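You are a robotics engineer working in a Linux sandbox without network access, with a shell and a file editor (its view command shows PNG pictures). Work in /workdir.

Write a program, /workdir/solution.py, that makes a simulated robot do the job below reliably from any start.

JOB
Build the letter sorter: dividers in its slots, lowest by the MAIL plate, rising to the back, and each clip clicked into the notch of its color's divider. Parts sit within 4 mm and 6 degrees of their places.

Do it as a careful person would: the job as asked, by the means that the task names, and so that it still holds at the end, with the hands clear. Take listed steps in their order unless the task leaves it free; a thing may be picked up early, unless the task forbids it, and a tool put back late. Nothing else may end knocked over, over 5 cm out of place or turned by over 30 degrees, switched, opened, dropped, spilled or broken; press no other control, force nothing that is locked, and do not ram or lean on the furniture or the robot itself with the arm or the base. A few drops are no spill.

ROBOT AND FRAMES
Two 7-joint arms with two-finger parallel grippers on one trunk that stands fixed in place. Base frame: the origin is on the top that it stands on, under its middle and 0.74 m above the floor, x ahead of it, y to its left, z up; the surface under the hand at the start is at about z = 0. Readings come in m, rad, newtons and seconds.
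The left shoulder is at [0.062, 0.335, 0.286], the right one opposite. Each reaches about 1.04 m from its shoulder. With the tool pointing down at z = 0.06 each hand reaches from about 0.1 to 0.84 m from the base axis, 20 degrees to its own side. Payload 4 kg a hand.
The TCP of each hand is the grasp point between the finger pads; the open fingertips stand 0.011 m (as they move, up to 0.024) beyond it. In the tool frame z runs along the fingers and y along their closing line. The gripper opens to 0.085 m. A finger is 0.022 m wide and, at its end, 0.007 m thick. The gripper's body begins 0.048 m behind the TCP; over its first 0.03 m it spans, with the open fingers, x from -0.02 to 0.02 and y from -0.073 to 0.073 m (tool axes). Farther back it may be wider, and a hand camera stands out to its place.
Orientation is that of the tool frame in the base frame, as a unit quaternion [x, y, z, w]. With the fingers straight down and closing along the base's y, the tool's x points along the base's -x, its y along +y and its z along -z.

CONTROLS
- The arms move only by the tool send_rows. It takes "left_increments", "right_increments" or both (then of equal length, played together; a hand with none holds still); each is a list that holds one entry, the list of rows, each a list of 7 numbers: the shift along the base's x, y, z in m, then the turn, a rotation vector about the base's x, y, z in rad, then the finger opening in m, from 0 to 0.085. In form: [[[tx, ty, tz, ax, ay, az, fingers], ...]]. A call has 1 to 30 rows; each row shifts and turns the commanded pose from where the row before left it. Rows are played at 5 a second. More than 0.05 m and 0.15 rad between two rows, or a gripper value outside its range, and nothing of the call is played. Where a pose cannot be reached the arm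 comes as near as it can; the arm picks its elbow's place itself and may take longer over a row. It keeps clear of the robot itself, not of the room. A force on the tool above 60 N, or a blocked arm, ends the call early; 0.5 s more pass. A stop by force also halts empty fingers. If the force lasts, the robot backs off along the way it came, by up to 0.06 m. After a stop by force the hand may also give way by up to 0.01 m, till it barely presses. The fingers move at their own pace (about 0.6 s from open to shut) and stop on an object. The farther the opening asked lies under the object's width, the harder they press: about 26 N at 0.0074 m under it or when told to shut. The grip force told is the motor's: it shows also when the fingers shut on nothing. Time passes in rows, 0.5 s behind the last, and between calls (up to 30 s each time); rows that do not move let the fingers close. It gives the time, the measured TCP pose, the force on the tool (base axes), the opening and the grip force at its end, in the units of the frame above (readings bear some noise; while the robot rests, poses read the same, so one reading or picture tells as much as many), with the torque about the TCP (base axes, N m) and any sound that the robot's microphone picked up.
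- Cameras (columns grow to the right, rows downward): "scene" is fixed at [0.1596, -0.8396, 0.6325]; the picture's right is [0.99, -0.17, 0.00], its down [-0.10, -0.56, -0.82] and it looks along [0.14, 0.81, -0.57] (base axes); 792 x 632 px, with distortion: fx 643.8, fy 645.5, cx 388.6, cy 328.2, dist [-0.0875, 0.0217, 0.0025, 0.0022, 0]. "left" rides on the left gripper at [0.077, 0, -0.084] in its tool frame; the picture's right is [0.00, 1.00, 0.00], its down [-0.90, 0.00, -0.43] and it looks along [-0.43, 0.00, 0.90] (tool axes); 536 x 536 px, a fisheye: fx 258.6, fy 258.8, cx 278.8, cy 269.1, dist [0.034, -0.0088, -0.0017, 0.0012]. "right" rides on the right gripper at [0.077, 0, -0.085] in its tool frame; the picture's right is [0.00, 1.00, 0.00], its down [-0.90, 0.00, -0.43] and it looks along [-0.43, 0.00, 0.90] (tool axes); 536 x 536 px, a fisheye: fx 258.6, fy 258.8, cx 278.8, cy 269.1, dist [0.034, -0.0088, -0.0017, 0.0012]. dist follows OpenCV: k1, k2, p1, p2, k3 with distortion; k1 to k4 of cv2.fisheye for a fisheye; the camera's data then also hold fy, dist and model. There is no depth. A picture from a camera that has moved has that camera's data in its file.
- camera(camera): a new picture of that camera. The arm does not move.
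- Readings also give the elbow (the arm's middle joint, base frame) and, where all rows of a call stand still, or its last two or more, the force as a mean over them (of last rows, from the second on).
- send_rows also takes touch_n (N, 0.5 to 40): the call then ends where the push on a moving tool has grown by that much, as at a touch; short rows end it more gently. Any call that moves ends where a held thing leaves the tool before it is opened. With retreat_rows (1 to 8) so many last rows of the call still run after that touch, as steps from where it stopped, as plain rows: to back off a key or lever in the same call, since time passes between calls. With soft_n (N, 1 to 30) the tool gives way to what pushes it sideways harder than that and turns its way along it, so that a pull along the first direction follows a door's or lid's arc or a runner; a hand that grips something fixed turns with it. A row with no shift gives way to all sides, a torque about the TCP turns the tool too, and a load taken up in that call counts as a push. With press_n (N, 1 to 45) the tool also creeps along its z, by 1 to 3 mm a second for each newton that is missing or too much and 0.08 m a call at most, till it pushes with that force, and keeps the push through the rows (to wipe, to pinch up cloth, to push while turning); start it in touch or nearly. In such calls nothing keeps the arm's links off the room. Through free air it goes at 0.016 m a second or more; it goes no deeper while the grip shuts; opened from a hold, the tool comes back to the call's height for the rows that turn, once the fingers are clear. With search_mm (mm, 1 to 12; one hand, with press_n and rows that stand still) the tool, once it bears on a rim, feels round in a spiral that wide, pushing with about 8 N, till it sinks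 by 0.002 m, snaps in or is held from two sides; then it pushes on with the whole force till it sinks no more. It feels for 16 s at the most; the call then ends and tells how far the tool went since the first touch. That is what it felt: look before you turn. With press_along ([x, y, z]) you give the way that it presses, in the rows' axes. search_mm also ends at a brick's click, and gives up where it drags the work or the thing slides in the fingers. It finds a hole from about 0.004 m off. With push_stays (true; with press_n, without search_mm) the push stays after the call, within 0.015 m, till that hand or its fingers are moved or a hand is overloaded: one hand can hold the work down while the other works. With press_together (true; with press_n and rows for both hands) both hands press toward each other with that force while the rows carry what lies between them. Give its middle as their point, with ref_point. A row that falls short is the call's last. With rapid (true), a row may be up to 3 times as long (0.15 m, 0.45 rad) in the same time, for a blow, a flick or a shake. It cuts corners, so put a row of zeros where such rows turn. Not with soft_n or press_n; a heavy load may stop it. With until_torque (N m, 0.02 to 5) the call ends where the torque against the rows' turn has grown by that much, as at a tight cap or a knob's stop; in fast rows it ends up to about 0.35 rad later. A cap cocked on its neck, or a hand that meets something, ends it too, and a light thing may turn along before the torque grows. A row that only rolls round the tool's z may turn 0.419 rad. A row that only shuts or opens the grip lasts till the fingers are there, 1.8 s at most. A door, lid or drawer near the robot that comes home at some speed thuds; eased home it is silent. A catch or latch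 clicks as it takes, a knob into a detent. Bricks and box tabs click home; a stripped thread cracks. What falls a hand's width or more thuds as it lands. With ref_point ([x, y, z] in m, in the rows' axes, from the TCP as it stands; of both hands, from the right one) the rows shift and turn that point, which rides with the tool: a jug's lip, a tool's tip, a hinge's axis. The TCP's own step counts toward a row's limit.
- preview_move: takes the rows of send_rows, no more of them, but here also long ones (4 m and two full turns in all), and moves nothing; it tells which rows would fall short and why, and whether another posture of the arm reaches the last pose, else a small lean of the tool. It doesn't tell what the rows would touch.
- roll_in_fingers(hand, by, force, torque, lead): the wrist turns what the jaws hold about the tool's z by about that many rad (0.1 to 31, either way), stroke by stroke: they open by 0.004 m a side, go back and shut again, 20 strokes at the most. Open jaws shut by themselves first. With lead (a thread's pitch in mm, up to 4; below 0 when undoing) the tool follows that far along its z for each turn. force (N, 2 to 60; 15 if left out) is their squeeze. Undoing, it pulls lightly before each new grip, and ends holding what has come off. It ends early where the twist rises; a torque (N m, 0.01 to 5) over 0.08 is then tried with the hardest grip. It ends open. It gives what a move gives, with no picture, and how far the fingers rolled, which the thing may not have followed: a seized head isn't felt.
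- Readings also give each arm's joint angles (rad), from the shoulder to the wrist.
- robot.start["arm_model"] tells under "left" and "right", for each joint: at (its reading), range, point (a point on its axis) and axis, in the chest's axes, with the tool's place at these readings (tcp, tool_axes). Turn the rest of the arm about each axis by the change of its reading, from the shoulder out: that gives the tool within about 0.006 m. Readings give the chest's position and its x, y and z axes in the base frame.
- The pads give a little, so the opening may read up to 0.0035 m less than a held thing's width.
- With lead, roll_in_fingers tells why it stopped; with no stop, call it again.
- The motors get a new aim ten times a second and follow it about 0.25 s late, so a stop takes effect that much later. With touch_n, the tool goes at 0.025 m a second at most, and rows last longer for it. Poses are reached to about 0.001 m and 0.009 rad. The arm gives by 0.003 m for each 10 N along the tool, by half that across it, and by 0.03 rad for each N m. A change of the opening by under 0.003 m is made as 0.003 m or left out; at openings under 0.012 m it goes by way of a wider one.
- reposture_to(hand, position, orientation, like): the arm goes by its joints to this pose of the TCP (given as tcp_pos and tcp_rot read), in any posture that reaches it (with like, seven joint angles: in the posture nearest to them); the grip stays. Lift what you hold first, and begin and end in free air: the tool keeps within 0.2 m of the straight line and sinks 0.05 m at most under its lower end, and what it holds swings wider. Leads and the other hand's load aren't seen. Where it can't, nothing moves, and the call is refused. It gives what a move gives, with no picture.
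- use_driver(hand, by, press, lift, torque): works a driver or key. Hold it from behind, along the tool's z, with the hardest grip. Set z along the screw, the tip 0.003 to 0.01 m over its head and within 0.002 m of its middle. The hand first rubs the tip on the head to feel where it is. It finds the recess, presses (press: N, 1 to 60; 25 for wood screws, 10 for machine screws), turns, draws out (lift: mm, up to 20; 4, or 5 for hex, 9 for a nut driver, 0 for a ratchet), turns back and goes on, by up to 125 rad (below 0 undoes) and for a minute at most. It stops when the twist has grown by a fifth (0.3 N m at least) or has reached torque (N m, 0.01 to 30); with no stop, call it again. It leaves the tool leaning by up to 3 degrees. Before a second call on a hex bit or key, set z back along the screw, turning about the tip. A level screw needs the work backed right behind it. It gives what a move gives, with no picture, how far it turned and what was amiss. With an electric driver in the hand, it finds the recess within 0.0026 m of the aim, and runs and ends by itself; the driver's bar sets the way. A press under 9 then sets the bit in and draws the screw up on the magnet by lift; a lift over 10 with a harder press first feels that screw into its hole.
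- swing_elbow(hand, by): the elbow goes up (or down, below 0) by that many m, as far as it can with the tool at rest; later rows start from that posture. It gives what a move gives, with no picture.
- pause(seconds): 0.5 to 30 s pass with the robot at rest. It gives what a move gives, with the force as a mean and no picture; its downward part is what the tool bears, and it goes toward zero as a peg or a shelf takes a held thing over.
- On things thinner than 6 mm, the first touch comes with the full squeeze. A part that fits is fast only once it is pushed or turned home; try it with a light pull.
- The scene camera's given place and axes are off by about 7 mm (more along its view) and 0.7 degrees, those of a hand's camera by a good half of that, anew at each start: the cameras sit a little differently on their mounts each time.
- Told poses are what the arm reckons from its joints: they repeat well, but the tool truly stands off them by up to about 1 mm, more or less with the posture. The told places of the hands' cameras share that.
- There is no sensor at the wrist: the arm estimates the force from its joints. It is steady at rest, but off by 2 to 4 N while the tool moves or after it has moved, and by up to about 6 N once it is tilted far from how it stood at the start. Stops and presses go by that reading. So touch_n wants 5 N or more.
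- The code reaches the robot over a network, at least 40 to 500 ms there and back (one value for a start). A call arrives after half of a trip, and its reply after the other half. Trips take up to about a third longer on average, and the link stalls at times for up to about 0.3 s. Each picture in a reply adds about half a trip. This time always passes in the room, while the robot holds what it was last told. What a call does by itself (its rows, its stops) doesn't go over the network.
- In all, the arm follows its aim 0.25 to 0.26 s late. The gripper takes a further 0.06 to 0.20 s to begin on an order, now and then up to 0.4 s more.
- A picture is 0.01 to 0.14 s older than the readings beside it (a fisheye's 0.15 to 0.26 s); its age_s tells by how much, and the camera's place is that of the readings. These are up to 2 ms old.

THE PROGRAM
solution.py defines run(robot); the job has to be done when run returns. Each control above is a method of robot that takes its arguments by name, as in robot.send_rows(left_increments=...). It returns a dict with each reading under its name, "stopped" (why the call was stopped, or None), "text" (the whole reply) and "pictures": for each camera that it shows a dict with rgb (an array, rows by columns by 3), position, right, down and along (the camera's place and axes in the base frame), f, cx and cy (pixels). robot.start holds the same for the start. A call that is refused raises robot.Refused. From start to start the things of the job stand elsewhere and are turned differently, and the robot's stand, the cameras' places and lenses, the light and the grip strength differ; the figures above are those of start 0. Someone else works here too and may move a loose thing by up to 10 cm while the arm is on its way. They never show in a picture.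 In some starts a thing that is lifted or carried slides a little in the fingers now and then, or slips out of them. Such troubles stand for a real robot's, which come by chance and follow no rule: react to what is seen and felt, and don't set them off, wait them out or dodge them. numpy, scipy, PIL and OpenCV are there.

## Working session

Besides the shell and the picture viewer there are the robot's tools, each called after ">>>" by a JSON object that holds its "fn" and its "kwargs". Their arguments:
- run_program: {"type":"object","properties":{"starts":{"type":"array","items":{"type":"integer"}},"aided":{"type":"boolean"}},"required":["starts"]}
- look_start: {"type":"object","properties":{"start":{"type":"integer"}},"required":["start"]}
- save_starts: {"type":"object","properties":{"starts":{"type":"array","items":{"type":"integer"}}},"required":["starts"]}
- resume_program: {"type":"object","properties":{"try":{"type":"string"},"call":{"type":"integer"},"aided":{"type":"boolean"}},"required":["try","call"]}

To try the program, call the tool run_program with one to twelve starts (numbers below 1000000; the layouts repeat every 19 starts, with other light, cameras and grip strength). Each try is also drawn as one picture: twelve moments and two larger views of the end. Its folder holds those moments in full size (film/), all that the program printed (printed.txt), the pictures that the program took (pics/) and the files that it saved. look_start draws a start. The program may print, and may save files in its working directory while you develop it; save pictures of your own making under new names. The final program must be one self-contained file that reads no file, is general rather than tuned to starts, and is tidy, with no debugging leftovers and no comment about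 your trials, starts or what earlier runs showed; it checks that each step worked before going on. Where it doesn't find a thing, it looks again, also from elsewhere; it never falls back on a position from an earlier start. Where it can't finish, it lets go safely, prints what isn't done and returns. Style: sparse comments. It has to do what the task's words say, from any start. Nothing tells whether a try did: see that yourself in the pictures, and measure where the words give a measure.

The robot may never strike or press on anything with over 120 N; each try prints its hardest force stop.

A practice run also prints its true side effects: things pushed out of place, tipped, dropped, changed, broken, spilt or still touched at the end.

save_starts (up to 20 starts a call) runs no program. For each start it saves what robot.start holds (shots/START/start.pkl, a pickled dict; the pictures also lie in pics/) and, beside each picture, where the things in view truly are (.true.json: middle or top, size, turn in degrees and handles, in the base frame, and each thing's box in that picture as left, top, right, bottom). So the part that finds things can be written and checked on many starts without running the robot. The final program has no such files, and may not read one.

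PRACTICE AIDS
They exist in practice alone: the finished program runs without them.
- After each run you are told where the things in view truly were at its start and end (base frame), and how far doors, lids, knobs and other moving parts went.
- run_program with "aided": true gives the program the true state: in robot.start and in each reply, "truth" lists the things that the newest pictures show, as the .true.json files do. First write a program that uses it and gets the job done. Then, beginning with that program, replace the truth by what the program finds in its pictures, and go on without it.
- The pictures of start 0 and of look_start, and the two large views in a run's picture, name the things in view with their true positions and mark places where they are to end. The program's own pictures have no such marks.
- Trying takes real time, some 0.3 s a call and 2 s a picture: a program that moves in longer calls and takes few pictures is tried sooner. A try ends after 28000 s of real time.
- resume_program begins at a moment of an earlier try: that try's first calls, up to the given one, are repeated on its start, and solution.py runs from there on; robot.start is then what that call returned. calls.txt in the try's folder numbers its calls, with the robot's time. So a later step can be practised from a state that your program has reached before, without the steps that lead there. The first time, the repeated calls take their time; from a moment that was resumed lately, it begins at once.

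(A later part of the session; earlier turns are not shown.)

>>> {"fn": "run_program", "kwargs": {"starts": [0,1,2,3,4,5,6,7,8,9,10,11], "aided": true}}

```text
start 0: the program did not end by itself; ended at 482 s after 248 calls; force stops 0; side effects: none; picture: runs/025_start0/film.png
truly, at the start (base frame, m): red striped divider middle [0.203, -0.107, 0.038], turned -102.0 degrees; yellow striped divider middle [0.165, 0.323, 0.046], turned -89.0 degrees; green striped divider middle [0.225, 0.324, 0.054], turned -89.0 degrees; blue striped divider middle [0.261, -0.12, 0.062], turned -102.0 degrees; red label clip middle [0.252, -0.286, 0.007], turned 34.0 degrees; yellow label clip middle [0.171, -0.353, 0.007], turned 90.0 degrees; green label clip middle [0.25, -0.398, 0.007], turned 123.0 degrees; blue label clip middle [0.196, -0.269, 0.007], turned -107.0 degrees; button of the blue pen middle [0.423, -0.374, 0.121], slid to -0.0 (shut 0.0, open 0.006); button of the side black pen middle [0.397, -0.397, 0.12], slid to -0.0 (shut 0.0, open 0.006); button of the front black pen middle [0.352, -0.379, 0.127], slid to -0.0 (shut 0.0, open 0.006); button of the rear black pen middle [0.417, -0.334, 0.121], slid to -0.0 (shut 0.0, open 0.006); teal marker cap middle [0.397, -0.328, 0.117], turned -164.0 degrees; green highlighter cap middle [0.361, -0.345, 0.107], turned -163.0 degrees; blue pen middle [0.387, -0.372, 0.061], turned 152.0 degrees; black pen middle [0.397, -0.364, 0.06], turned 144.0 degrees
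truly, at the end (base frame, m): red striped divider middle [0.17, 0.09, 0.042], turned -90.0 degrees; yellow striped divider middle [0.198, 0.09, 0.05], turned -90.0 degrees; green striped divider middle [0.226, 0.09, 0.058], turned -90.0 degrees; blue striped divider middle [0.254, 0.09, 0.066], turned -90.0 degrees; red label clip middle [0.252, -0.286, 0.007], turned 34.0 degrees; yellow label clip middle [0.171, -0.353, 0.007], turned 90.0 degrees; green label clip middle [0.25, -0.398, 0.007], turned 123.0 degrees; blue label clip middle [0.196, -0.269, 0.007], turned -107.0 degrees; near louvred closet door middle [0.545, 0.729, 0.281], turned to -0.0 degrees (shut 0.0, open 75.0); rose quartz stone middle [0.349, 0.507, 0.063], turned -85.0 degrees; button of the side black pen middle [0.397, -0.397, 0.12], slid to -0.0 (shut 0.0, open 0.006); button of the front black pen middle [0.352, -0.379, 0.127], slid to -0.0 (shut 0.0, open 0.006); labelled envelope middle [0.467, 0.527, 0.001], turned -99.0 degrees; button of the blue pen middle [0.423, -0.374, 0.121], slid to -0.0 (shut 0.0, open 0.006); black pen middle [0.575, 0.53, 0.029], turned -66.0 degrees; dried starfish middle [0.284, 0.594, 0.043], turned -42.0 degrees
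truly, parts that move: button of the blue pen slides from 0 (shut) to 6 (open) mm: -0 at the start, -0 to -0 on the way, -0 at the end; button of the side black pen slides from 0 (shut) to 6 (open) mm: -0 at the start, -0 to -0 on the way, -0 at the end; button of the front black pen slides from 0 (shut) to 6 (open) mm: -0 at the start, -0 to -0 on the way, -0 at the end; button of the rear black pen slides from 0 (shut) to 6 (open) mm: -0 at the start, -0 to -0 on the way, -0 at the end; near louvred closet door turns from 0 (shut) to 75 (open) degrees: -0 at the start, -0 to -0 on the way, -0 at the end; top pages of the notebook turns from 0 (shut) to 178 (open) degrees: -0 at the start, -0 to -0 on the way, -0 at the end

start 1: the program ran to its end; ended at 1044 s after 478 calls; force stops 0; side effects: none; picture: runs/025_start1/film.png
truly, at the start (base frame, m): red striped divider middle [0.19, -0.12, 0.038], turned -79.0 degrees; yellow striped divider middle [0.161, 0.312, 0.046], turned -86.0 degrees; green striped divider middle [0.221, 0.317, 0.054], turned -86.0 degrees; blue striped divider middle [0.249, -0.109, 0.062], turned -79.0 degrees; red label clip middle [0.323, -0.258, 0.007], turned 150.0 degrees; yellow label clip middle [0.187, -0.377, 0.007], turned 96.0 degrees; green label clip middle [0.236, -0.244, 0.007], turned -167.0 degrees; blue label clip middle [0.182, -0.288, 0.007], turned -100.0 degrees; button of the rear black pen middle [0.417, -0.334, 0.121], slid to -0.0 (shut 0.0, open 0.006); teal marker cap middle [0.397, -0.328, 0.117], turned -164.0 degrees; button of the blue pen middle [0.423, -0.374, 0.121], slid to -0.0 (shut 0.0, open 0.006); button of the side black pen middle [0.397, -0.397, 0.12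], slid to -0.0 (shut 0.0, open 0.006); green highlighter cap middle [0.361, -0.345, 0.107], turned -163.0 degrees; button of the front black pen middle [0.352, -0.379, 0.127], slid to -0.0 (shut 0.0, open 0.006); black pen middle [0.397, -0.364, 0.06], turned 144.0 degrees; blue pen middle [0.387, -0.372, 0.061], turned 152.0 degrees
truly, at the end (base frame, m): red striped divider middle [0.17, 0.09, 0.042], turned -90.0 degrees; yellow striped divider middle [0.198, 0.09, 0.05], turned -90.0 degrees; green striped divider middle [0.226, 0.09, 0.058], turned -90.0 degrees; blue striped divider middle [0.336, 0.029, 0.008], turned -85.0 degrees; red label clip middle [0.323, -0.258, 0.007], turned 150.0 degrees; yellow label clip middle [0.187, -0.377, 0.007], turned 96.0 degrees; green label clip middle [0.236, -0.244, 0.007], turned -167.0 degrees; blue label clip middle [0.182, -0.288, 0.007], turned -100.0 degrees; near louvred closet door middle [0.545, 0.729, 0.281], turned to -0.0 degrees (shut 0.0, open 75.0); rose quartz stone middle [0.349, 0.507, 0.063], turned -85.0 degrees; labelled envelope middle [0.467, 0.527, 0.001], turned -99.0 degrees; black pen middle [0.575, 0.53, 0.029], turned -66.0 degrees; navy box lid middle [0.276, 0.566, 0.019], turned -92.0 degrees; note sheet middle [0.33, 0.337, 0.0], its own corners [[0.281, 0.413, 0.0], [0.241, 0.321, 0.0], [0.378, 0.261, 0.0], [0.419, 0.352, 0.0]], 100% lying open; top pages of the notebook middle [0.616, 0.511, 0.022], turned to -0.0 degrees (shut 0.0, open 178.0); green highlighter cap middle [0.361, -0.345, 0.107], turned -163.0 degrees
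truly, parts that move: button of the rear black pen slides from 0 (shut) to 6 (open) mm: -0 at the start, -0 to -0 on the way, -0 at the end; button of the blue pen slides from 0 (shut) to 6 (open) mm: -0 at the start, -0 to -0 on the way, -0 at the end; button of the side black pen slides from 0 (shut) to 6 (open) mm: -0 at the start, -0 to -0 on the way, -0 at the end; button of the front black pen slides from 0 (shut) to 6 (open) mm: -0 at the start, -0 to -0 on the way, -0 at the end; near louvred closet door turns from 0 (shut) to 75 (open) degrees: -0 at the start, -0 to -0 on the way, -0 at the end; top pages of the notebook turns from 0 (shut) to 178 (open) degrees: -0 at the start, -0 to -0 on the way, -0 at the end; button of the loose black pen slides from 0 (shut) to 6 (open) mm: -0 at the start, -0 to -0 on the way, -0 at the end
Looking again: the right hand met something on its way.
Looking again: the blue divider slipped out of the fingers.
Looking again: the fingers did not close on the blue divider.
Looking again: the fingers did not close on the blue divider.
Looking again: the fingers did not close on the blue divider.
Looking again: the blue divider slipped out of the fingers.
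Not done: the blue divider is not in its slot; the red clip is not clicked on; the yellow clip is not clicked on; the green clip is not clicked on; the blue clip is not clicked on.
cpu 165 MB 475

start 2: the program ran to its end; ended at 2122 s after 905 calls; force stops 0; side effects: none; picture: runs/025_start2/film.png
truly, at the start (base frame, m): red striped divider middle [0.181, -0.005, 0.038], turned -106.0 degrees; yellow striped divider middle [0.157, 0.392, 0.046], turned -86.0 degrees; green striped divider middle [0.217, 0.396, 0.054], turned -86.0 degrees; blue striped divider middle [0.239, -0.022, 0.062], turned -106.0 degrees; red label clip middle [0.277, -0.174, 0.007], turned 69.0 degrees; yellow label clip middle [0.163, -0.338, 0.007], turned 173.0 degrees; green label clip middle [0.281, -0.295, 0.007], turned 115.0 degrees; blue label clip middle [0.221, -0.141, 0.007], turned 10.0 degrees; button of the rear black pen middle [0.417, -0.234, 0.121], slid to -0.0 (shut 0.0, open 0.006); teal marker cap middle [0.397, -0.228, 0.117], turned -164.0 degrees; button of the blue pen middle [0.423, -0.274, 0.121], slid to -0.0 (shut 0.0, open 0.006); green highlighter cap middle [0.361, -0.245, 0.107], turned -163.0 degrees; button of the front black pen middle [0.352, -0.279, 0.127], slid to -0.0 (shut 0.0, open 0.006); button of the side black pen middle [0.397, -0.297, 0.12], slid to -0.0 (shut 0.0, open 0.006); folded receipt middle [0.548, 0.261, 0.022], turned 0.0 degrees; folded reminder middle [0.558, 0.26, 0.025], turned -1.0 degrees
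truly, at the end (base frame, m): red striped divider middle [0.17, 0.19, 0.042], turned -91.0 degrees; yellow striped divider middle [0.198, 0.19, 0.05], turned 89.0 degrees; green striped divider middle [0.226, 0.19, 0.058], turned -91.0 degrees; blue striped divider middle [0.254, 0.19, 0.066], turned -91.0 degrees; red label clip middle [0.17, 0.19, 0.069], turned -90.0 degrees; yellow label clip middle [0.216, 0.15, 0.037], turned -91.0 degrees; green label clip middle [0.281, -0.295, 0.007], turned 115.0 degrees; blue label clip middle [0.221, -0.141, 0.007], turned 10.0 degrees; rose quartz stone middle [0.348, 0.607, 0.063], turned -85.0 degrees; note sheet middle [0.33, 0.437, 0.0], its own corners [[0.281, 0.513, 0.0], [0.241, 0.421, 0.0], [0.378, 0.361, 0.0], [0.419, 0.453, 0.0]], 100% lying open; near louvred closet door middle [0.545, 0.829, 0.281], turned to -0.0 degrees (shut 0.0, open 75.0); paper shredder middle [0.185, -0.9, 0.173], turned -90.0 degrees; shredder switch middle [0.11, -0.883, 0.352], slid to 0.0 (shut 0.0, open 0.036); phone bill envelope middle [0.559, 0.296, 0.017], turned -3.0 degrees; labelled envelope middle [0.467, 0.627, 0.001], turned -99.0 degrees; rent notice envelope middle [0.557, 0.284, 0.015], turned 0.0 degrees
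truly, parts that move: button of the rear black pen slides from 0 (shut) to 6 (open) mm: -0 at the start, -0 to -0 on the way, -0 at the end; button of the blue pen slides from 0 (shut) to 6 (open) mm: -0 at the start, -0 to -0 on the way, -0 at the end; button of the front black pen slides from 0 (shut) to 6 (open) mm: -0 at the start, -0 to -0 on the way, -0 at the end; button of the side black pen slides from 0 (shut) to 6 (open) mm: -0 at the start, -0 to -0 on the way, -0 at the end; near louvred closet door turns from 0 (shut) to 75 (open) degrees: -0 at the start, -0 to -0 on the way, -0 at the end; shredder switch slides from 0 (shut) to 36 (open) mm: 0 at the start, 0 to 0 on the way, 0 at the end
Looking again: the yellow clip slipped out of the fingers.
Looking again: no hand can reach the yellow clip.
Looking again: no hand can reach the yellow clip.
Looking again: the yellow clip is not to be seen.
Looking again: no hand can reach the yellow clip.
Looking again: no hand can reach the yellow clip.
Looking again: no hand can reach the yellow clip.
Not done: the yellow clip is not clicked on; the green clip is not clicked on; the blue clip is not clicked on.
cpu 296 MB 502

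start 3: the program ran to its end; ended at 2914 s after 1316 calls; force stops 0; side effects: none; picture: runs/025_start3/film.png
truly, at the start (base frame, m): red striped divider middle [0.281, -0.176, 0.038], turned -88.0 degrees; yellow striped divider middle [0.208, 0.255, 0.046], turned -85.0 degrees; green striped divider middle [0.268, 0.26, 0.054], turned -85.0 degrees; blue striped divider middle [0.34, -0.173, 0.062], turned -88.0 degrees; red label clip middle [0.33, -0.308, 0.007], turned -108.0 degrees; yellow label clip middle [0.279, -0.375, 0.007], turned -121.0 degrees; green label clip middle [0.207, -0.411, 0.007], turned 53.0 degrees; blue label clip middle [0.207, -0.286, 0.013], turned -63.0 degrees; button of the rear black pen middle [0.467, -0.384, 0.121], slid to -0.0 (shut 0.0, open 0.006); button of the front black pen middle [0.402, -0.429, 0.127], slid to -0.0 (shut 0.0, open 0.006); teal marker cap middle [0.447, -0.378, 0.117], turned -164.0 degrees; button of the blue pen middle [0.473, -0.424, 0.121], slid to -0.0 (shut 0.0, open 0.006); button of the side black pen middle [0.447, -0.447, 0.12], slid to -0.0 (shut 0.0, open 0.006); green highlighter cap middle [0.411, -0.395, 0.107], turned -163.0 degrees; black pen middle [0.419, -0.404, 0.063], turned 170.0 degrees; black pen middle [0.447, -0.414, 0.06], turned 144.0 degrees
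truly, at the end (base frame, m): red striped divider middle [0.22, 0.04, 0.042], turned -90.0 degrees; yellow striped divider middle [0.248, 0.04, 0.05], turned -90.0 degrees; green striped divider middle [0.276, 0.04, 0.058], turned -90.0 degrees; blue striped divider middle [0.304, 0.04, 0.066], turned -90.0 degrees; red label clip middle [0.22, 0.04, 0.069], turned 90.0 degrees; yellow label clip middle [0.248, 0.04, 0.085], turned -90.0 degrees; green label clip middle [0.285, -0.035, 0.037], turned 89.0 degrees; blue label clip middle [0.207, -0.286, 0.013], turned -63.0 degrees; near louvred closet door middle [0.595, 0.679, 0.281], turned to -0.0 degrees (shut 0.0, open 75.0); rose quartz stone middle [0.399, 0.457, 0.063], turned -85.0 degrees; button of the front black pen middle [0.402, -0.429, 0.127], slid to -0.0 (shut 0.0, open 0.006); button of the side black pen middle [0.447, -0.447, 0.12], slid to -0.0 (shut 0.0, open 0.006); dried starfish middle [0.334, 0.544, 0.043], turned -42.0 degrees; navy box lid middle [0.326, 0.516, 0.019], turned -92.0 degrees; button of the blue pen middle [0.473, -0.424, 0.121], slid to -0.0 (shut 0.0, open 0.006); green highlighter cap middle [0.411, -0.395, 0.107], turned -163.0 degrees
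truly, parts that move: button of the rear black pen slides from 0 (shut) to 6 (open) mm: -0 at the start, -0 to -0 on the way, -0 at the end; button of the front black pen slides from 0 (shut) to 6 (open) mm: -0 at the start, -0 to -0 on the way, -0 at the end; button of the blue pen slides from 0 (shut) to 6 (open) mm: -0 at the start, -0 to -0 on the way, -0 at the end; button of the side black pen slides from 0 (shut) to 6 (open) mm: -0 at the start, -0 to -0 on the way, -0 at the end; near louvred closet door turns from 0 (shut) to 75 (open) degrees: -0 at the start, -0 to -0 on the way, -0 at the end
Looking again: the red clip slipped out of the fingers.
Looking again: the yellow clip is not where it was.
Looking again: the green clip slipped out of the fingers.
Looking again: no hand can reach the green clip.
Looking again: no hand can reach the green clip.
Looking again: no hand can reach the green clip.
Looking again: no hand can reach the green clip.
Looking again: no hand can reach the green clip.
Looking again: no hand can reach the green clip.
Looking again: no hand can reach the green clip.
Not done: the blue divider is not in its slot; the green clip is not clicked on; the blue clip is not clicked on.
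cpu 360 MB 497

start 4: the program ran to its end; ended at 1840 s after 865 calls; force stops 0; side effects: none; picture: runs/025_start4/film.png
truly, at the start (base frame, m): red striped divider middle [0.248, -0.053, 0.038], turned -55.0 degrees; yellow striped divider middle [0.211, 0.434, 0.046], turned -94.0 degrees; green striped divider middle [0.271, 0.43, 0.054], turned -94.0 degrees; blue striped divider middle [0.297, -0.018, 0.062], turned -55.0 degrees; red label clip middle [0.312, -0.175, 0.007], turned 168.0 degrees; yellow label clip middle [0.221, -0.286, 0.007], turned -97.0 degrees; green label clip middle [0.333, -0.232, 0.007], turned 91.0 degrees; blue label clip middle [0.247, -0.217, 0.007], turned 160.0 degrees; teal marker cap middle [0.447, -0.228, 0.117], turned -164.0 degrees; button of the rear black pen middle [0.467, -0.234, 0.121], slid to -0.0 (shut 0.0, open 0.006); green highlighter cap middle [0.411, -0.245, 0.107], turned -163.0 degrees; button of the blue pen middle [0.473, -0.274, 0.121], slid to -0.0 (shut 0.0, open 0.006); button of the front black pen middle [0.402, -0.279, 0.127], slid to -0.0 (shut 0.0, open 0.006); button of the side black pen middle [0.447, -0.297, 0.12], slid to -0.0 (shut 0.0, open 0.006); black pen middle [0.419, -0.254, 0.063], turned 170.0 degrees; black pen middle [0.447, -0.264, 0.06], turned 144.0 degrees
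truly, at the end (base frame, m): red striped divider middle [0.22, 0.19, 0.042], turned -90.0 degrees; yellow striped divider middle [0.248, 0.19, 0.05], turned 90.0 degrees; green striped divider middle [0.276, 0.19, 0.058], turned -90.0 degrees; blue striped divider middle [0.304, 0.19, 0.066], turned -90.0 degrees; red label clip middle [0.22, 0.19, 0.069], turned -90.0 degrees; yellow label clip middle [0.248, 0.19, 0.085], turned 90.0 degrees; green label clip middle [0.276, 0.19, 0.101], turned 90.0 degrees; blue label clip middle [0.304, 0.19, 0.117], turned -90.0 degrees; rose quartz stone middle [0.398, 0.607, 0.063], turned -85.0 degrees; shredder switch middle [0.16, -0.883, 0.352], slid to 0.0 (shut 0.0, open 0.036); note sheet middle [0.38, 0.437, 0.0], its own corners [[0.331, 0.513, 0.0], [0.291, 0.421, 0.0], [0.428, 0.361, 0.0], [0.469, 0.452, 0.0]], 100% lying open; paper shredder middle [0.235, -0.9, 0.173], turned -90.0 degrees; divider holder middle [0.241, 0.432, 0.01], turned -94.0 degrees; navy box lid middle [0.326, 0.666, 0.019], turned -92.0 degrees; near louvred closet door middle [0.595, 0.829, 0.281], turned to -0.0 degrees (shut 0.0, open 75.0); labelled envelope middle [0.517, 0.627, 0.001], turned -99.0 degrees
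truly, parts that move: button of the rear black pen slides from 0 (shut) to 6 (open) mm: -0 at the start, -0 to -0 on the way, -0 at the end; button of the blue pen slides from 0 (shut) to 6 (open) mm: -0 at the start, -0 to -0 on the way, -0 at the end; button of the front black pen slides from 0 (shut) to 6 (open) mm: -0 at the start, -0 to -0 on the way, -0 at the end; button of the side black pen slides from 0 (shut) to 6 (open) mm: -0 at the start, -0 to -0 on the way, -0 at the end; near louvred closet door turns from 0 (shut) to 75 (open) degrees: -0 at the start, -0 to -0 on the way, -0 at the end; shredder switch slides from 0 (shut) to 36 (open) mm: 0 at the start, 0 to 0 on the way, 0 at the end
Looking again: the green divider slipped out of the fingers.
Looking again: the fingers did not close on the green divider.
Looking again: no hand can reach the yellow clip.
Looking again: no hand can reach the yellow clip.
Looking again: no hand can reach the yellow clip.
Looking again: no hand can reach the yellow clip.
The letter sorter is built.
cpu 185 MB 504

start 5: the program did not end by itself; ended at 396 s after 154 calls; force stops 0; side effects: none; picture: runs/025_start5/film.png
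truly, at the start (base frame, m): red striped divider middle [0.217, -0.17, 0.038], turned -90.0 degrees; yellow striped divider middle [0.206, 0.261, 0.046], turned -86.0 degrees; green striped divider middle [0.266, 0.266, 0.054], turned -86.0 degrees; blue striped divider middle [0.277, -0.17, 0.062], turned -90.0 degrees; red label clip middle [0.339, -0.232, 0.007], turned -162.0 degrees; yellow label clip middle [0.263, -0.408, 0.007], turned 98.0 degrees; green label clip middle [0.355, -0.372, 0.007], turned -152.0 degrees; blue label clip middle [0.315, -0.303, 0.007], turned -140.0 degrees; button of the blue pen middle [0.473, -0.424, 0.121], slid to -0.0 (shut 0.0, open 0.006); button of the side black pen middle [0.447, -0.447, 0.12], slid to -0.0 (shut 0.0, open 0.006); button of the front black pen middle [0.402, -0.429, 0.127], slid to -0.0 (shut 0.0, open 0.006); button of the rear black pen middle [0.467, -0.384, 0.121], slid to -0.0 (shut 0.0, open 0.006); teal marker cap middle [0.447, -0.378, 0.117], turned -164.0 degrees; green highlighter cap middle [0.411, -0.395, 0.107], turned -163.0 degrees; blue pen middle [0.437, -0.422, 0.061], turned 152.0 degrees; black pen middle [0.447, -0.414, 0.06], turned 144.0 degrees
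truly, at the end (base frame, m): red striped divider middle [0.22, 0.04, 0.042], turned -90.0 degrees; yellow striped divider middle [0.264, 0.065, 0.065], turned -90.0 degrees; green striped divider middle [0.265, 0.265, 0.054], turned -86.0 degrees; blue striped divider middle [0.277, -0.17, 0.062], turned -90.0 degrees; red label clip middle [0.339, -0.232, 0.007], turned -162.0 degrees; yellow label clip middle [0.263, -0.408, 0.007], turned 98.0 degrees; green label clip middle [0.355, -0.372, 0.007], turned -152.0 degrees; blue label clip middle [0.315, -0.303, 0.007], turned -140.0 degrees; near louvred closet door middle [0.595, 0.679, 0.281], turned to -0.0 degrees (shut 0.0, open 75.0); rose quartz stone middle [0.399, 0.457, 0.063], turned -85.0 degrees; button of the front black pen middle [0.402, -0.429, 0.127], slid to -0.0 (shut 0.0, open 0.006); button of the side black pen middle [0.447, -0.447, 0.12], slid to -0.0 (shut 0.0, open 0.006); dried starfish middle [0.334, 0.544, 0.043], turned -42.0 degrees; navy box lid middle [0.326, 0.516, 0.019], turned -92.0 degrees; button of the blue pen middle [0.473, -0.424, 0.121], slid to -0.0 (shut 0.0, open 0.006); green highlighter cap middle [0.411, -0.395, 0.107], turned -163.0 degrees
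truly, parts that move: button of the blue pen slides from 0 (shut) to 6 (open) mm: -0 at the start, -0 to -0 on the way, -0 at the end; button of the side black pen slides from 0 (shut) to 6 (open) mm: -0 at the start, -0 to -0 on the way, -0 at the end; button of the front black pen slides from 0 (shut) to 6 (open) mm: -0 at the start, -0 to -0 on the way, -0 at the end; button of the rear black pen slides from 0 (shut) to 6 (open) mm: -0 at the start, -0 to -0 on the way, -0 at the end; near louvred closet door turns from 0 (shut) to 75 (open) degrees: -0 at the start, -0 to -0 on the way, -0 at the end
Looking again: the yellow divider slipped out of the fingers.

start 6: the program ran to its end; ended at 959 s after 387 calls; force stops 0; side effects: none; picture: runs/025_start6/film.png
truly, at the start (base frame, m): red striped divider middle [0.205, -0.066, 0.038], turned -86.0 degrees; yellow striped divider middle [0.215, 0.355, 0.046], turned -90.0 degrees; green striped divider middle [0.275, 0.355, 0.054], turned -90.0 degrees; blue striped divider middle [0.265, -0.062, 0.062], turned -86.0 degrees; red label clip middle [0.312, -0.186, 0.007], turned -151.0 degrees; yellow label clip middle [0.334, -0.399, 0.007], turned 60.0 degrees; green label clip middle [0.21, -0.309, 0.007], turned 0.0 degrees; blue label clip middle [0.23, -0.238, 0.007], turned -35.0 degrees; button of the rear black pen middle [0.467, -0.284, 0.121], slid to -0.0 (shut 0.0, open 0.006); teal marker cap middle [0.447, -0.278, 0.117], turned -164.0 degrees; button of the blue pen middle [0.473, -0.324, 0.121], slid to -0.0 (shut 0.0, open 0.006); button of the front black pen middle [0.402, -0.329, 0.127], slid to -0.0 (shut 0.0, open 0.006); button of the side black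 pen middle [0.447, -0.347, 0.12], slid to -0.0 (shut 0.0, open 0.006); green highlighter cap middle [0.411, -0.295, 0.107], turned -163.0 degrees; black pen middle [0.447, -0.314, 0.06], turned 144.0 degrees; black pen middle [0.419, -0.304, 0.063], turned 170.0 degrees
truly, at the end (base frame, m): red striped divider middle [0.22, 0.14, 0.042], turned -90.0 degrees; yellow striped divider middle [0.248, 0.14, 0.05], turned -90.0 degrees; green striped divider middle [0.339, 0.157, 0.02], turned -86.0 degrees; blue striped divider middle [0.265, -0.062, 0.062], turned -86.0 degrees; red label clip middle [0.312, -0.186, 0.007], turned -151.0 degrees; yellow label clip middle [0.334, -0.399, 0.007], turned 60.0 degrees; green label clip middle [0.21, -0.309, 0.007], turned 0.0 degrees; blue label clip middle [0.23, -0.238, 0.007], turned -35.0 degrees; rose quartz stone middle [0.399, 0.557, 0.063], turned -85.0 degrees; near louvred closet door middle [0.595, 0.779, 0.281], turned to -0.0 degrees (shut 0.0, open 75.0); note sheet middle [0.38, 0.387, 0.0], its own corners [[0.331, 0.463, 0.0], [0.291, 0.371, 0.0], [0.428, 0.311, 0.0], [0.469, 0.402, 0.0]], 100% lying open; navy box lid middle [0.326, 0.616, 0.019], turned -92.0 degrees; dried starfish middle [0.334, 0.644, 0.043], turned -42.0 degrees; button of the side black pen middle [0.447, -0.347, 0.12], slid to -0.0 (shut 0.0, open 0.006); labelled envelope middle [0.517, 0.577, 0.001], turned -99.0 degrees; button of the front black pen middle [0.402, -0.329, 0.127], slid to -0.0 (shut 0.0, open 0.006)
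truly, parts that move: button of the rear black pen slides from 0 (shut) to 6 (open) mm: -0 at the start, -0 to -0 on the way, -0 at the end; button of the blue pen slides from 0 (shut) to 6 (open) mm: -0 at the start, -0 to -0 on the way, -0 at the end; button of the front black pen slides from 0 (shut) to 6 (open) mm: -0 at the start, -0 to -0 on the way, -0 at the end; button of the side black pen slides from 0 (shut) to 6 (open) mm: -0 at the start, -0 to -0 on the way, -0 at the end; near louvred closet door turns from 0 (shut) to 75 (open) degrees: -0 at the start, -0 to -0 on the way, -0 at the end
Looking again: the green divider slipped out of the fingers.
Looking again: the fingers did not close on the green divider.
Looking again: the fingers did not close on the green divider.
Looking again: the fingers did not close on the green divider.
Looking again: the fingers did not close on the green divider.
Not done: the green divider is not in its slot; the blue divider is not in its slot; the red clip is not clicked on; the yellow clip is not clicked on; the green clip is not clicked on; the blue clip is not clicked on.
cpu 129 MB 466

start 7: the program ran to its end; ended at 1622 s after 739 calls; force stops 0; side effects: none; picture: runs/025_start7/film.png
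truly, at the start (base frame, m): red striped divider middle [0.163, -0.037, 0.038], turned -90.0 degrees; yellow striped divider middle [0.163, 0.393, 0.046], turned -92.0 degrees; green striped divider middle [0.222, 0.391, 0.054], turned -92.0 degrees; blue striped divider middle [0.223, -0.037, 0.062], turned -90.0 degrees; red label clip middle [0.28, -0.073, 0.007], turned 16.0 degrees; yellow label clip middle [0.176, -0.203, 0.007], turned 178.0 degrees; green label clip middle [0.28, -0.141, 0.007], turned 89.0 degrees; blue label clip middle [0.206, -0.156, 0.007], turned -176.0 degrees; teal marker cap middle [0.397, -0.228, 0.117], turned -164.0 degrees; button of the rear black pen middle [0.417, -0.234, 0.121], slid to -0.0 (shut 0.0, open 0.006); green highlighter cap middle [0.361, -0.245, 0.107], turned -163.0 degrees; button of the front black pen middle [0.352, -0.279, 0.127], slid to -0.0 (shut 0.0, open 0.006); button of the blue pen middle [0.423, -0.274, 0.121], slid to -0.0 (shut 0.0, open 0.006); bank notice envelope middle [0.491, -0.008, 0.02], turned 179.0 degrees; black pen middle [0.369, -0.254, 0.063], turned 170.0 degrees; button of the side black pen middle [0.397, -0.297, 0.12], slid to -0.0 (shut 0.0, open 0.006)
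truly, at the end (base frame, m): red striped divider middle [0.17, 0.19, 0.042], turned -90.0 degrees; yellow striped divider middle [0.198, 0.19, 0.05], turned 90.0 degrees; green striped divider middle [0.226, 0.19, 0.058], turned -90.0 degrees; blue striped divider middle [0.254, 0.19, 0.066], turned -90.0 degrees; red label clip middle [0.17, 0.19, 0.069], turned -90.0 degrees; yellow label clip middle [0.208, 0.124, 0.037], turned 89.0 degrees; green label clip middle [0.28, -0.141, 0.007], turned 89.0 degrees; blue label clip middle [0.206, -0.156, 0.007], turned -176.0 degrees; rose quartz stone middle [0.348, 0.607, 0.063], turned -85.0 degrees; note sheet middle [0.33, 0.437, 0.0], its own corners [[0.281, 0.513, 0.0], [0.241, 0.421, 0.0], [0.378, 0.361, 0.0], [0.419, 0.453, 0.0]], 100% lying open; near louvred closet door middle [0.545, 0.829, 0.281], turned to -0.0 degrees (shut 0.0, open 75.0); paper shredder middle [0.185, -0.9, 0.173], turned -90.0 degrees; shredder switch middle [0.11, -0.883, 0.352], slid to 0.0 (shut 0.0, open 0.036); phone bill envelope middle [0.559, 0.296, 0.017], turned -3.0 degrees; labelled envelope middle [0.467, 0.627, 0.001], turned -99.0 degrees; rent notice envelope middle [0.557, 0.284, 0.015], turned 0.0 degrees
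truly, parts that move: button of the rear black pen slides from 0 (shut) to 6 (open) mm: -0 at the start, -0 to -0 on the way, -0 at the end; button of the front black pen slides from 0 (shut) to 6 (open) mm: -0 at the start, -0 to -0 on the way, -0 at the end; button of the blue pen slides from 0 (shut) to 6 (open) mm: -0 at the start, -0 to -0 on the way, -0 at the end; button of the side black pen slides from 0 (shut) to 6 (open) mm: -0 at the start, -0 to -0 on the way, -0 at the end; near louvred closet door turns from 0 (shut) to 75 (open) degrees: -0 at the start, -0 to -0 on the way, -0 at the end; shredder switch slides from 0 (shut) to 36 (open) mm: 0 at the start, 0 to 0 on the way, 0 at the end
Looking again: the red clip is not where it was.
Looking again: the yellow clip slipped out of the fingers.
Looking again: no hand can reach the yellow clip.
Looking again: no hand can reach the yellow clip.
Looking again: no hand can reach the yellow clip.
Looking again: no hand can reach the yellow clip.
Not done: the yellow divider is not in its slot; the yellow clip is not clicked on; the green clip is not clicked on; the blue clip is not clicked on.
cpu 191 MB 500

start 8: the program ran to its end; ended at 593 s after 220 calls; force stops 0; side effects: none; picture: runs/025_start8/film.png
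truly, at the start (base frame, m): red striped divider middle [0.198, -0.172, 0.038], turned -72.0 degrees; yellow striped divider middle [0.162, 0.262, 0.046], turned -87.0 degrees; green striped divider middle [0.222, 0.266, 0.054], turned -87.0 degrees; blue striped divider middle [0.255, -0.154, 0.062], turned -72.0 degrees; red label clip middle [0.275, -0.352, 0.007], turned -162.0 degrees; yellow label clip middle [0.209, -0.486, 0.007], turned 175.0 degrees; green label clip middle [0.26, -0.43, 0.007], turned 63.0 degrees; blue label clip middle [0.175, -0.294, 0.007], turned -92.0 degrees; button of the side black pen middle [0.397, -0.447, 0.12], slid to -0.0 (shut 0.0, open 0.006); button of the blue pen middle [0.423, -0.424, 0.121], slid to -0.0 (shut 0.0, open 0.006); button of the front black pen middle [0.352, -0.429, 0.127], slid to -0.0 (shut 0.0, open 0.006); button of the rear black pen middle [0.417, -0.384, 0.121], slid to -0.0 (shut 0.0, open 0.006); teal marker cap middle [0.397, -0.378, 0.117], turned -164.0 degrees; green highlighter cap middle [0.361, -0.395, 0.107], turned -163.0 degrees; blue pen middle [0.387, -0.422, 0.061], turned 152.0 degrees; black pen middle [0.377, -0.416, 0.06], turned 151.0 degrees
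truly, at the end (base frame, m): red striped divider middle [0.118, -0.011, 0.002], turned -90.0 degrees; yellow striped divider middle [0.162, 0.262, 0.046], turned -87.0 degrees; green striped divider middle [0.222, 0.266, 0.054], turned -87.0 degrees; blue striped divider middle [0.255, -0.154, 0.062], turned -72.0 degrees; red label clip middle [0.275, -0.352, 0.007], turned -162.0 degrees; yellow label clip middle [0.209, -0.486, 0.007], turned 175.0 degrees; green label clip middle [0.26, -0.43, 0.007], turned 63.0 degrees; blue label clip middle [0.175, -0.294, 0.007], turned -92.0 degrees; near louvred closet door middle [0.545, 0.679, 0.281], turned to -0.0 degrees (shut 0.0, open 75.0); rose quartz stone middle [0.349, 0.457, 0.063], turned -85.0 degrees; button of the side black pen middle [0.397, -0.447, 0.12], slid to -0.0 (shut 0.0, open 0.006); button of the front black pen middle [0.352, -0.429, 0.127], slid to -0.0 (shut 0.0, open 0.006); button of the blue pen middle [0.423, -0.424, 0.121], slid to -0.0 (shut 0.0, open 0.006); dried starfish middle [0.284, 0.544, 0.043], turned -42.0 degrees; labelled envelope middle [0.467, 0.477, 0.001], turned -99.0 degrees; navy box lid middle [0.276, 0.516, 0.019], turned -92.0 degrees
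truly, parts that move: button of the side black pen slides from 0 (shut) to 6 (open) mm: -0 at the start, -0 to -0 on the way, -0 at the end; button of the blue pen slides from 0 (shut) to 6 (open) mm: -0 at the start, -0 to -0 on the way, -0 at the end; button of the front black pen slides from 0 (shut) to 6 (open) mm: -0 at the start, -0 to -0 on the way, -0 at the end; button of the rear black pen slides from 0 (shut) to 6 (open) mm: -0 at the start, -0 to -0 on the way, -0 at the end; near louvred closet door turns from 0 (shut) to 75 (open) degrees: -0 at the start, -0 to -0 on the way, -0 at the end; top pages of the notebook turns from 0 (shut) to 178 (open) degrees: -0 at the start, -0 to -0 on the way, -0 at the end
Looking again: the red divider slipped out of the fingers.
Looking again: no hand can reach the red divider.
Looking again: no hand can reach the red divider.
Looking again: no hand can reach the red divider.
Looking again: no hand can reach the red divider.
Not done: the red divider is not in its slot; the yellow divider is not in its slot; the green divider is not in its slot; the blue divider is not in its slot; the red clip is not clicked on; the yellow clip is not clicked on; the green clip is not clicked on; the blue clip is not clicked on.
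cpu 179 MB 480

start 9: the program ran to its end; ended at 1577 s after 706 calls; force stops 0; side effects: none; picture: runs/025_start9/film.png
truly, at the start (base frame, m): red striped divider middle [0.264, -0.111, 0.038], turned -85.0 degrees; yellow striped divider middle [0.215, 0.305, 0.046], turned -90.0 degrees; green striped divider middle [0.275, 0.305, 0.054], turned -90.0 degrees; blue striped divider middle [0.324, -0.105, 0.062], turned -85.0 degrees; red label clip middle [0.351, -0.299, 0.007], turned 33.0 degrees; yellow label clip middle [0.287, -0.262, 0.013], turned -107.0 degrees; green label clip middle [0.251, -0.326, 0.007], turned -11.0 degrees; blue label clip middle [0.226, -0.27, 0.013], turned -100.0 degrees; button of the rear black pen middle [0.467, -0.334, 0.121], slid to -0.0 (shut 0.0, open 0.006); teal marker cap middle [0.447, -0.328, 0.117], turned -164.0 degrees; button of the blue pen middle [0.473, -0.374, 0.121], slid to -0.0 (shut 0.0, open 0.006); button of the front black pen middle [0.402, -0.379, 0.127], slid to -0.0 (shut 0.0, open 0.006); green highlighter cap middle [0.411, -0.345, 0.107], turned -163.0 degrees; button of the side black pen middle [0.447, -0.397, 0.12], slid to -0.0 (shut 0.0, open 0.006); black pen middle [0.419, -0.354, 0.063], turned 170.0 degrees; black pen middle [0.447, -0.364, 0.06], turned 144.0 degrees
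truly, at the end (base frame, m): red striped divider middle [0.22, 0.09, 0.042], turned -91.0 degrees; yellow striped divider middle [0.248, 0.09, 0.05], turned -91.0 degrees; green striped divider middle [0.277, 0.09, 0.058], turned -90.0 degrees; blue striped divider middle [0.304, 0.09, 0.066], turned -91.0 degrees; red label clip middle [0.22, 0.09, 0.069], turned 89.0 degrees; yellow label clip middle [0.261, 0.012, 0.037], turned -86.0 degrees; green label clip middle [0.251, -0.326, 0.007], turned -11.0 degrees; blue label clip middle [0.226, -0.27, 0.013], turned -100.0 degrees; rose quartz stone middle [0.399, 0.507, 0.063], turned -85.0 degrees; near louvred closet door middle [0.595, 0.729, 0.281], turned to -0.0 degrees (shut 0.0, open 75.0); dried starfish middle [0.334, 0.594, 0.043], turned -42.0 degrees; button of the side black pen middle [0.447, -0.397, 0.12], slid to -0.0 (shut 0.0, open 0.006); navy box lid middle [0.326, 0.566, 0.019], turned -92.0 degrees; button of the front black pen middle [0.402, -0.379, 0.127], slid to -0.0 (shut 0.0, open 0.006); note sheet middle [0.38, 0.337, 0.0], its own corners [[0.331, 0.413, 0.0], [0.291, 0.321, 0.0], [0.428, 0.261, 0.0], [0.469, 0.352, 0.0]], 100% lying open; labelled envelope middle [0.517, 0.527, 0.001], turned -99.0 degrees
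truly, parts that move: button of the rear black pen slides from 0 (shut) to 6 (open) mm: -0 at the start, -0 to -0 on the way, -0 at the end; button of the blue pen slides from 0 (shut) to 6 (open) mm: -0 at the start, -0 to -0 on the way, -0 at the end; button of the front black pen slides from 0 (shut) to 6 (open) mm: -0 at the start, -0 to -0 on the way, -0 at the end; button of the side black pen slides from 0 (shut) to 6 (open) mm: -0 at the start, -0 to -0 on the way, -0 at the end; near louvred closet door turns from 0 (shut) to 75 (open) degrees: -0 at the start, -0 to -0 on the way, -0 at the end
Looking again: the red clip is not where it was.
Looking again: the yellow clip slipped out of the fingers.
Looking again: no hand can reach the yellow clip.
Looking again: no hand can reach the yellow clip.
Looking again: no hand can reach the yellow clip.
Looking again: no hand can reach the yellow clip.
Not done: the yellow divider is not in its slot; the yellow clip is not clicked on; the green clip is not clicked on; the blue clip is not clicked on.
cpu 191 MB 501

start 10: the program ran to its end; ended at 1421 s after 741 calls; force stops 0; side effects: none; picture: runs/025_start10/film.png
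truly, at the start (base frame, m): red striped divider middle [0.236, -0.073, 0.038], turned -69.0 degrees; yellow striped divider middle [0.212, 0.35, 0.046], turned -91.0 degrees; green striped divider middle [0.272, 0.349, 0.054], turned -91.0 degrees; blue striped divider middle [0.292, -0.051, 0.062], turned -69.0 degrees; red label clip middle [0.319, -0.2, 0.007], turned -42.0 degrees; yellow label clip middle [0.295, -0.298, 0.007], turned -36.0 degrees; green label clip middle [0.224, -0.331, 0.007], turned 79.0 degrees; blue label clip middle [0.223, -0.211, 0.007], turned 29.0 degrees; teal marker cap middle [0.447, -0.278, 0.117], turned -164.0 degrees; button of the rear black pen middle [0.467, -0.284, 0.121], slid to -0.0 (shut 0.0, open 0.006); green highlighter cap middle [0.411, -0.295, 0.107], turned -163.0 degrees; button of the front black pen middle [0.402, -0.329, 0.127], slid to -0.0 (shut 0.0, open 0.006); button of the blue pen middle [0.473, -0.324, 0.121], slid to -0.0 (shut 0.0, open 0.006); button of the side black pen middle [0.447, -0.347, 0.12], slid to -0.0 (shut 0.0, open 0.006); black pen middle [0.419, -0.304, 0.063], turned 170.0 degrees; black pen middle [0.447, -0.314, 0.06], turned 144.0 degrees
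truly, at the end (base frame, m): red striped divider middle [0.22, 0.14, 0.042], turned -90.0 degrees; yellow striped divider middle [0.248, 0.14, 0.05], turned -90.0 degrees; green striped divider middle [0.276, 0.14, 0.058], turned -90.0 degrees; blue striped divider middle [0.304, 0.14, 0.066], turned -90.0 degrees; red label clip middle [0.22, 0.14, 0.069], turned -90.0 degrees; yellow label clip middle [0.248, 0.14, 0.085], turned 90.0 degrees; green label clip middle [0.276, 0.14, 0.101], turned 90.0 degrees; blue label clip middle [0.304, 0.14, 0.117], turned 91.0 degrees; rose quartz stone middle [0.399, 0.557, 0.063], turned -85.0 degrees; near louvred closet door middle [0.595, 0.779, 0.281], turned to -0.0 degrees (shut 0.0, open 75.0); note sheet middle [0.38, 0.387, 0.0], its own corners [[0.331, 0.463, 0.0], [0.291, 0.371, 0.0], [0.428, 0.311, 0.0], [0.469, 0.402, 0.0]], 100% lying open; navy box lid middle [0.326, 0.616, 0.019], turned -92.0 degrees; dried starfish middle [0.334, 0.644, 0.043], turned -42.0 degrees; button of the side black pen middle [0.447, -0.347, 0.12], slid to -0.0 (shut 0.0, open 0.006); labelled envelope middle [0.517, 0.577, 0.001], turned -99.0 degrees; button of the front black pen middle [0.402, -0.329, 0.127], slid to -0.0 (shut 0.0, open 0.006)
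truly, parts that move: button of the rear black pen slides from 0 (shut) to 6 (open) mm: -0 at the start, -0 to -0 on the way, -0 at the end; button of the front black pen slides from 0 (shut) to 6 (open) mm: -0 at the start, -0 to -0 on the way, -0 at the end; button of the blue pen slides from 0 (shut) to 6 (open) mm: -0 at the start, -0 to -0 on the way, -0 at the end; button of the side black pen slides from 0 (shut) to 6 (open) mm: -0 at the start, -0 to -0 on the way, -0 at the end; near louvred closet door turns from 0 (shut) to 75 (open) degrees: -0 at the start, -0 to -0 on the way, -0 at the end; closet side desk drawer slides from 0 (shut) to 300 (open) mm: 0 at the start, 0 to 0 on the way, 0 at the end
Looking again: the green divider is not to be seen in the fingers.
Looking again: no hand can reach the yellow clip.
The letter sorter is built.
cpu 139 MB 500

start 11: the program ran to its end; ended at 980 s after 393 calls; force stops 0; side effects: none; picture: runs/025_start11/film.png
truly, at the start (base frame, m): red striped divider middle [0.162, -0.039, 0.038], turned -87.0 degrees; yellow striped divider middle [0.156, 0.444, 0.046], turned -88.0 degrees; green striped divider middle [0.216, 0.447, 0.054], turned -88.0 degrees; blue striped divider middle [0.222, -0.036, 0.062], turned -87.0 degrees; red label clip middle [0.287, -0.024, 0.007], turned -26.0 degrees; yellow label clip middle [0.175, -0.325, 0.007], turned 59.0 degrees; green label clip middle [0.226, -0.16, 0.007], turned -129.0 degrees; blue label clip middle [0.277, -0.15, 0.013], turned -108.0 degrees; teal marker cap middle [0.397, -0.228, 0.117], turned -164.0 degrees; button of the rear black pen middle [0.417, -0.234, 0.121], slid to -0.0 (shut 0.0, open 0.006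); green highlighter cap middle [0.361, -0.245, 0.107], turned -163.0 degrees; bank notice envelope middle [0.491, -0.008, 0.02], turned 179.0 degrees; stapled course notes middle [0.473, 0.02, 0.005], turned -88.0 degrees; button of the front black pen middle [0.352, -0.279, 0.127], slid to -0.0 (shut 0.0, open 0.006); button of the blue pen middle [0.423, -0.274, 0.121], slid to -0.0 (shut 0.0, open 0.006); stapled loan statement middle [0.485, 0.034, 0.005], turned -92.0 degrees
truly, at the end (base frame, m): red striped divider middle [0.17, 0.19, 0.042], turned -90.0 degrees; yellow striped divider middle [0.198, 0.19, 0.05], turned 90.0 degrees; green striped divider middle [0.25, 0.378, 0.018], turned -113.0 degrees; blue striped divider middle [0.222, -0.036, 0.062], turned -87.0 degrees; red label clip middle [0.287, -0.024, 0.007], turned -26.0 degrees; yellow label clip middle [0.175, -0.325, 0.007], turned 59.0 degrees; green label clip middle [0.226, -0.16, 0.007], turned -129.0 degrees; blue label clip middle [0.277, -0.15, 0.013], turned -108.0 degrees; rose quartz stone middle [0.349, 0.607, 0.063], turned -85.0 degrees; note sheet middle [0.321, 0.439, 0.0], its own corners [[0.273, 0.516, 0.0], [0.233, 0.424, 0.0], [0.369, 0.363, 0.0], [0.41, 0.454, 0.0]], 100% lying open; near louvred closet door middle [0.545, 0.829, 0.281], turned to -0.0 degrees (shut 0.0, open 75.0); paper shredder middle [0.185, -0.9, 0.173], turned -90.0 degrees; shredder switch middle [0.11, -0.883, 0.352], slid to 0.0 (shut 0.0, open 0.036); phone bill envelope middle [0.559, 0.296, 0.017], turned -3.0 degrees; labelled envelope middle [0.467, 0.627, 0.001], turned -99.0 degrees; folded receipt middle [0.548, 0.261, 0.022], turned 0.0 degrees
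truly, parts that move: button of the rear black pen slides from 0 (shut) to 6 (open) mm: -0 at the start, -0 to -0 on the way, -0 at the end; button of the front black pen slides from 0 (shut) to 6 (open) mm: -0 at the start, -0 to -0 on the way, -0 at the end; button of the blue pen slides from 0 (shut) to 6 (open) mm: -0 at the start, -0 to -0 on the way, -0 at the end; button of the side black pen slides from 0 (shut) to 6 (open) mm: -0 at the start, -0 to -0 on the way, -0 at the end; near louvred closet door turns from 0 (shut) to 75 (open) degrees: -0 at the start, -0 to -0 on the way, -0 at the end; closet side desk drawer slides from 0 (shut) to 300 (open) mm: 0 at the start, 0 to 0 on the way, 0 at the end; shredder switch slides from 0 (shut) to 36 (open) mm: 0 at the start, 0 to 0 on the way, 0 at the end
Looking again: the green divider slipped out of the fingers.
Looking again: the fingers did not close on the green divider.
Looking again: the green divider slipped out of the fingers.
Looking again: the fingers did not close on the green divider.
Looking again: the green divider slipped out of the fingers.
Not done: the green divider is not in its slot; the blue divider is not in its slot; the red clip is not clicked on; the yellow clip is not clicked on; the green clip is not clicked on; the blue clip is not clicked on.
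cpu 128 MB 475
```

```bash
cd /workdir; ls runs/025_start0; tail -5 runs/025_start0/printed.txt; tail -8 runs/025_start0/trace.txt; tail -5 runs/025_start0/calls.txt; echo; tail -8 runs/025_start5/trace.txt; tail -3 runs/025_start5/calls.txt; dmesg 2>/dev/null | tail -5; cat /sys/fs/cgroup/memory.events 2>/dev/null; cat /sys/fs/cgroup/memory.max 2>/dev/null; cat dev/brief.sh
```

```text
calls.txt
film
film.png
pics
printed.txt
solution.py
trace.txt
      fit#30 [37, 38] base 0.93 [0.0, 0.1, -0.0, 0.0, 0.0, -0.0]; red divider 0.90 [-0.1, 0.0, -0.0, 0.1, 0.0, 0.1]; yellow divider 0.75 [0.0, -0.1, -0.0, 0.0, 0.0, -0.1]; green divider 0.82 [0.1, 0.0, -0.0, -0.0, 0.0, -0.0]
       settle [0.4, 0.5, -0.5, 0.4, 0.1, 0.1]
       feel 19.1 of 23.0 off [-0.7, -0.5, -1.1] 
      fit#31 [39, 40] blue divider 0.87 [0.3, 0.0, -0.1, -0.0, -0.1, -0.0]
       in slot True
   404 back_off 
       other posture left [ 0.79  0.04  0.12  1.96 -0.01  1.14  2.48] [ 0.55  0.05 -0.13  1.96  0.01  1.14  2.46]
       other posture left [ 0.64 -0.03  0.14  2.04  0.01  1.14  2.64] [ 0.44 -0.03 -0.05  2.04 -0.    1.14  2.66]
244 471.3 s camera
245 472.9 s reposture_to
246 473.9 s pause
247 474.0 s camera
248 481.6 s reposture_to

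       grip right 0.004 37.6 [1.7, 1.5, -1.3]
   294 insert right yellow divider
       low way True z [146. 182. 206.] n 21
       DROP yellow divider 0.9887847897255799 [260.  72. 211.]
       SLIP at 303.8 yellow divider tcp [266.  50. 186.] from [206. 259.  82.] None ['heard: thud']
Looking again: the yellow divider slipped out of the fingers.
   304 back_off 
       other posture left [ 0.79  0.04  0.12  1.96 -0.01  1.14  2.48] [ 0.64  0.04 -0.04  1.96  0.    1.14  2.47]
152 387.3 s pause
153 387.7 s camera
154 395.6 s reposture_to
#!/bin/bash
# brief trace of a run
grep -v "fit#\|settle\|other posture" /workdir/runs/$1/trace.txt | cut -c1-${2:-170}
```

```bash
cd /workdir && for s in 0 1 2 3 4 5 6 7 8 9 10 11; do echo "== $s"; grep -h -E "todo|DROP|SLIP" runs/025_start$s/trace.txt | cut -c1-200; done
```

```text
== 0
       todo {'blue clip': 1.0194396624278155, 'green clip': 0.8980768623379348}
== 1
       todo {'blue divider': 0.8663273225754552}
       DROP blue divider 0.8663273225754552 [269.  32. 218.]
       SLIP at 498.4 blue divider tcp [272.  56. 184.] from [ 249. -110.  114.] None []
       SLIP at 1034.5 blue divider tcp [381.  82.  58.] from [382.  83.  25.] stopped in row 3 (left hand): the held thing left the tool; the commanded pose is now the measured one []
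== 2
       todo {'yellow clip': 0.9370278356973494, 'blue clip': 1.0528313998460472}
       DROP yellow clip 0.9370278356973494 [200. 147. 128.]
       SLIP at 833.9 yellow clip tcp [200. 154. 151.] from [ 215. -273.   35.] None []
== 3
       todo {'red clip': 0.9738747175408147, 'green clip': 0.8590456944243499}
       DROP red clip 0.9738747175408147 [211.   7. 103.]
       SLIP at 617.5 red clip tcp [217.  28. 136.] from [ 166. -135.   36.] None ['heard: thud']
       DROP green clip 0.8590456944243499 [287. -39. 154.]
       SLIP at 1211.7 green clip tcp [284. -23. 177.] from [ 332. -328.   35.] None []
== 4
       todo {'green divider': 0.7506980086291188}
       DROP green divider 0.7506980086291188 [285. 267. 221.]
       SLIP at 325.1 green divider tcp [291. 250. 216.] from [271. 435.  99.] None []
== 5
       todo {'yellow divider': 0.9887847897255799}
       DROP yellow divider 0.9887847897255799 [260.  72. 211.]
       SLIP at 303.8 yellow divider tcp [266.  50. 186.] from [206. 259.  82.] None ['heard: thud']
== 6
       todo {'green divider': 0.921816174867355}
       DROP green divider 0.921816174867355 [292. 189. 162.]
       SLIP at 335.9 green divider tcp [295. 160. 147.] from [275. 350.  98.] None []
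== 7
       todo {'green clip': 1.0180029074327752, 'yellow clip': 0.9095557234110496}
       DROP yellow clip 0.9095557234110496 [207. 120. 133.]
       SLIP at 831.0 yellow clip tcp [205. 138. 146.] from [ 240. -230.   35.] None []
== 8
       todo {'red divider': 0.9135744909991897}
       DROP red divider 0.9135744909991897 [194.  -7. 190.]
       SLIP at 198.5 red divider tcp [193.  17. 193.] from [ 198. -172.   75.] None ['heard: thud']
== 9
       todo {'green clip': 1.0157242150015626, 'yellow clip': 0.8626210478935705}
       DROP yellow clip 0.8626210478935705 [257.  12. 133.]
       SLIP at 796.0 yellow clip tcp [256.  35. 156.] from [ 287. -262.   36.] None ['heard: thud']
== 10
       todo {'green divider': 0.6496560016860224}
       DROP green divider 0.6496560016860224 [285. 244. 183.]
== 11
       todo {'green divider': 0.27758790346830936}
       DROP green divider 0.27758790346830936 [223. 397. 189.]
       SLIP at 350.5 green divider tcp [224. 371. 213.] from [216. 438.  96.] None []
       SLIP at 653.8 green divider tcp [329. 326.  43.] from [329. 326.  22.] stopped in row 2 (left hand): the held thing left the tool; the commanded pose is now the measured one []
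       SLIP at 969.8 green divider tcp [301. 326. 104.] from [306. 335.  21.] stopped in row 6 (left hand): the held thing left the tool; the commanded pose is now the measured one ['heard: thud']
```

```bash
cd /workdir && for d in runs/0*_start*; do if ! grep -q "DROP\b" $d/solution.py 2>/dev/null; then echo "$(basename $d): $(grep -h -c SLIP $d/trace.txt 2>/dev/null) | $(grep -h -E 'Looking again|built|Not done' $d/printed.txt | cut -c1-90 | sed 's/Looking again: //' | tr '\n' '|' | cut -c1-260)"; fi; done
```

```text
002_start9:  | 
003_start9:  | 
004_start9:  | 
005_start9:  | grep: runs/002_start9/printed.txt: No such file or directory
```

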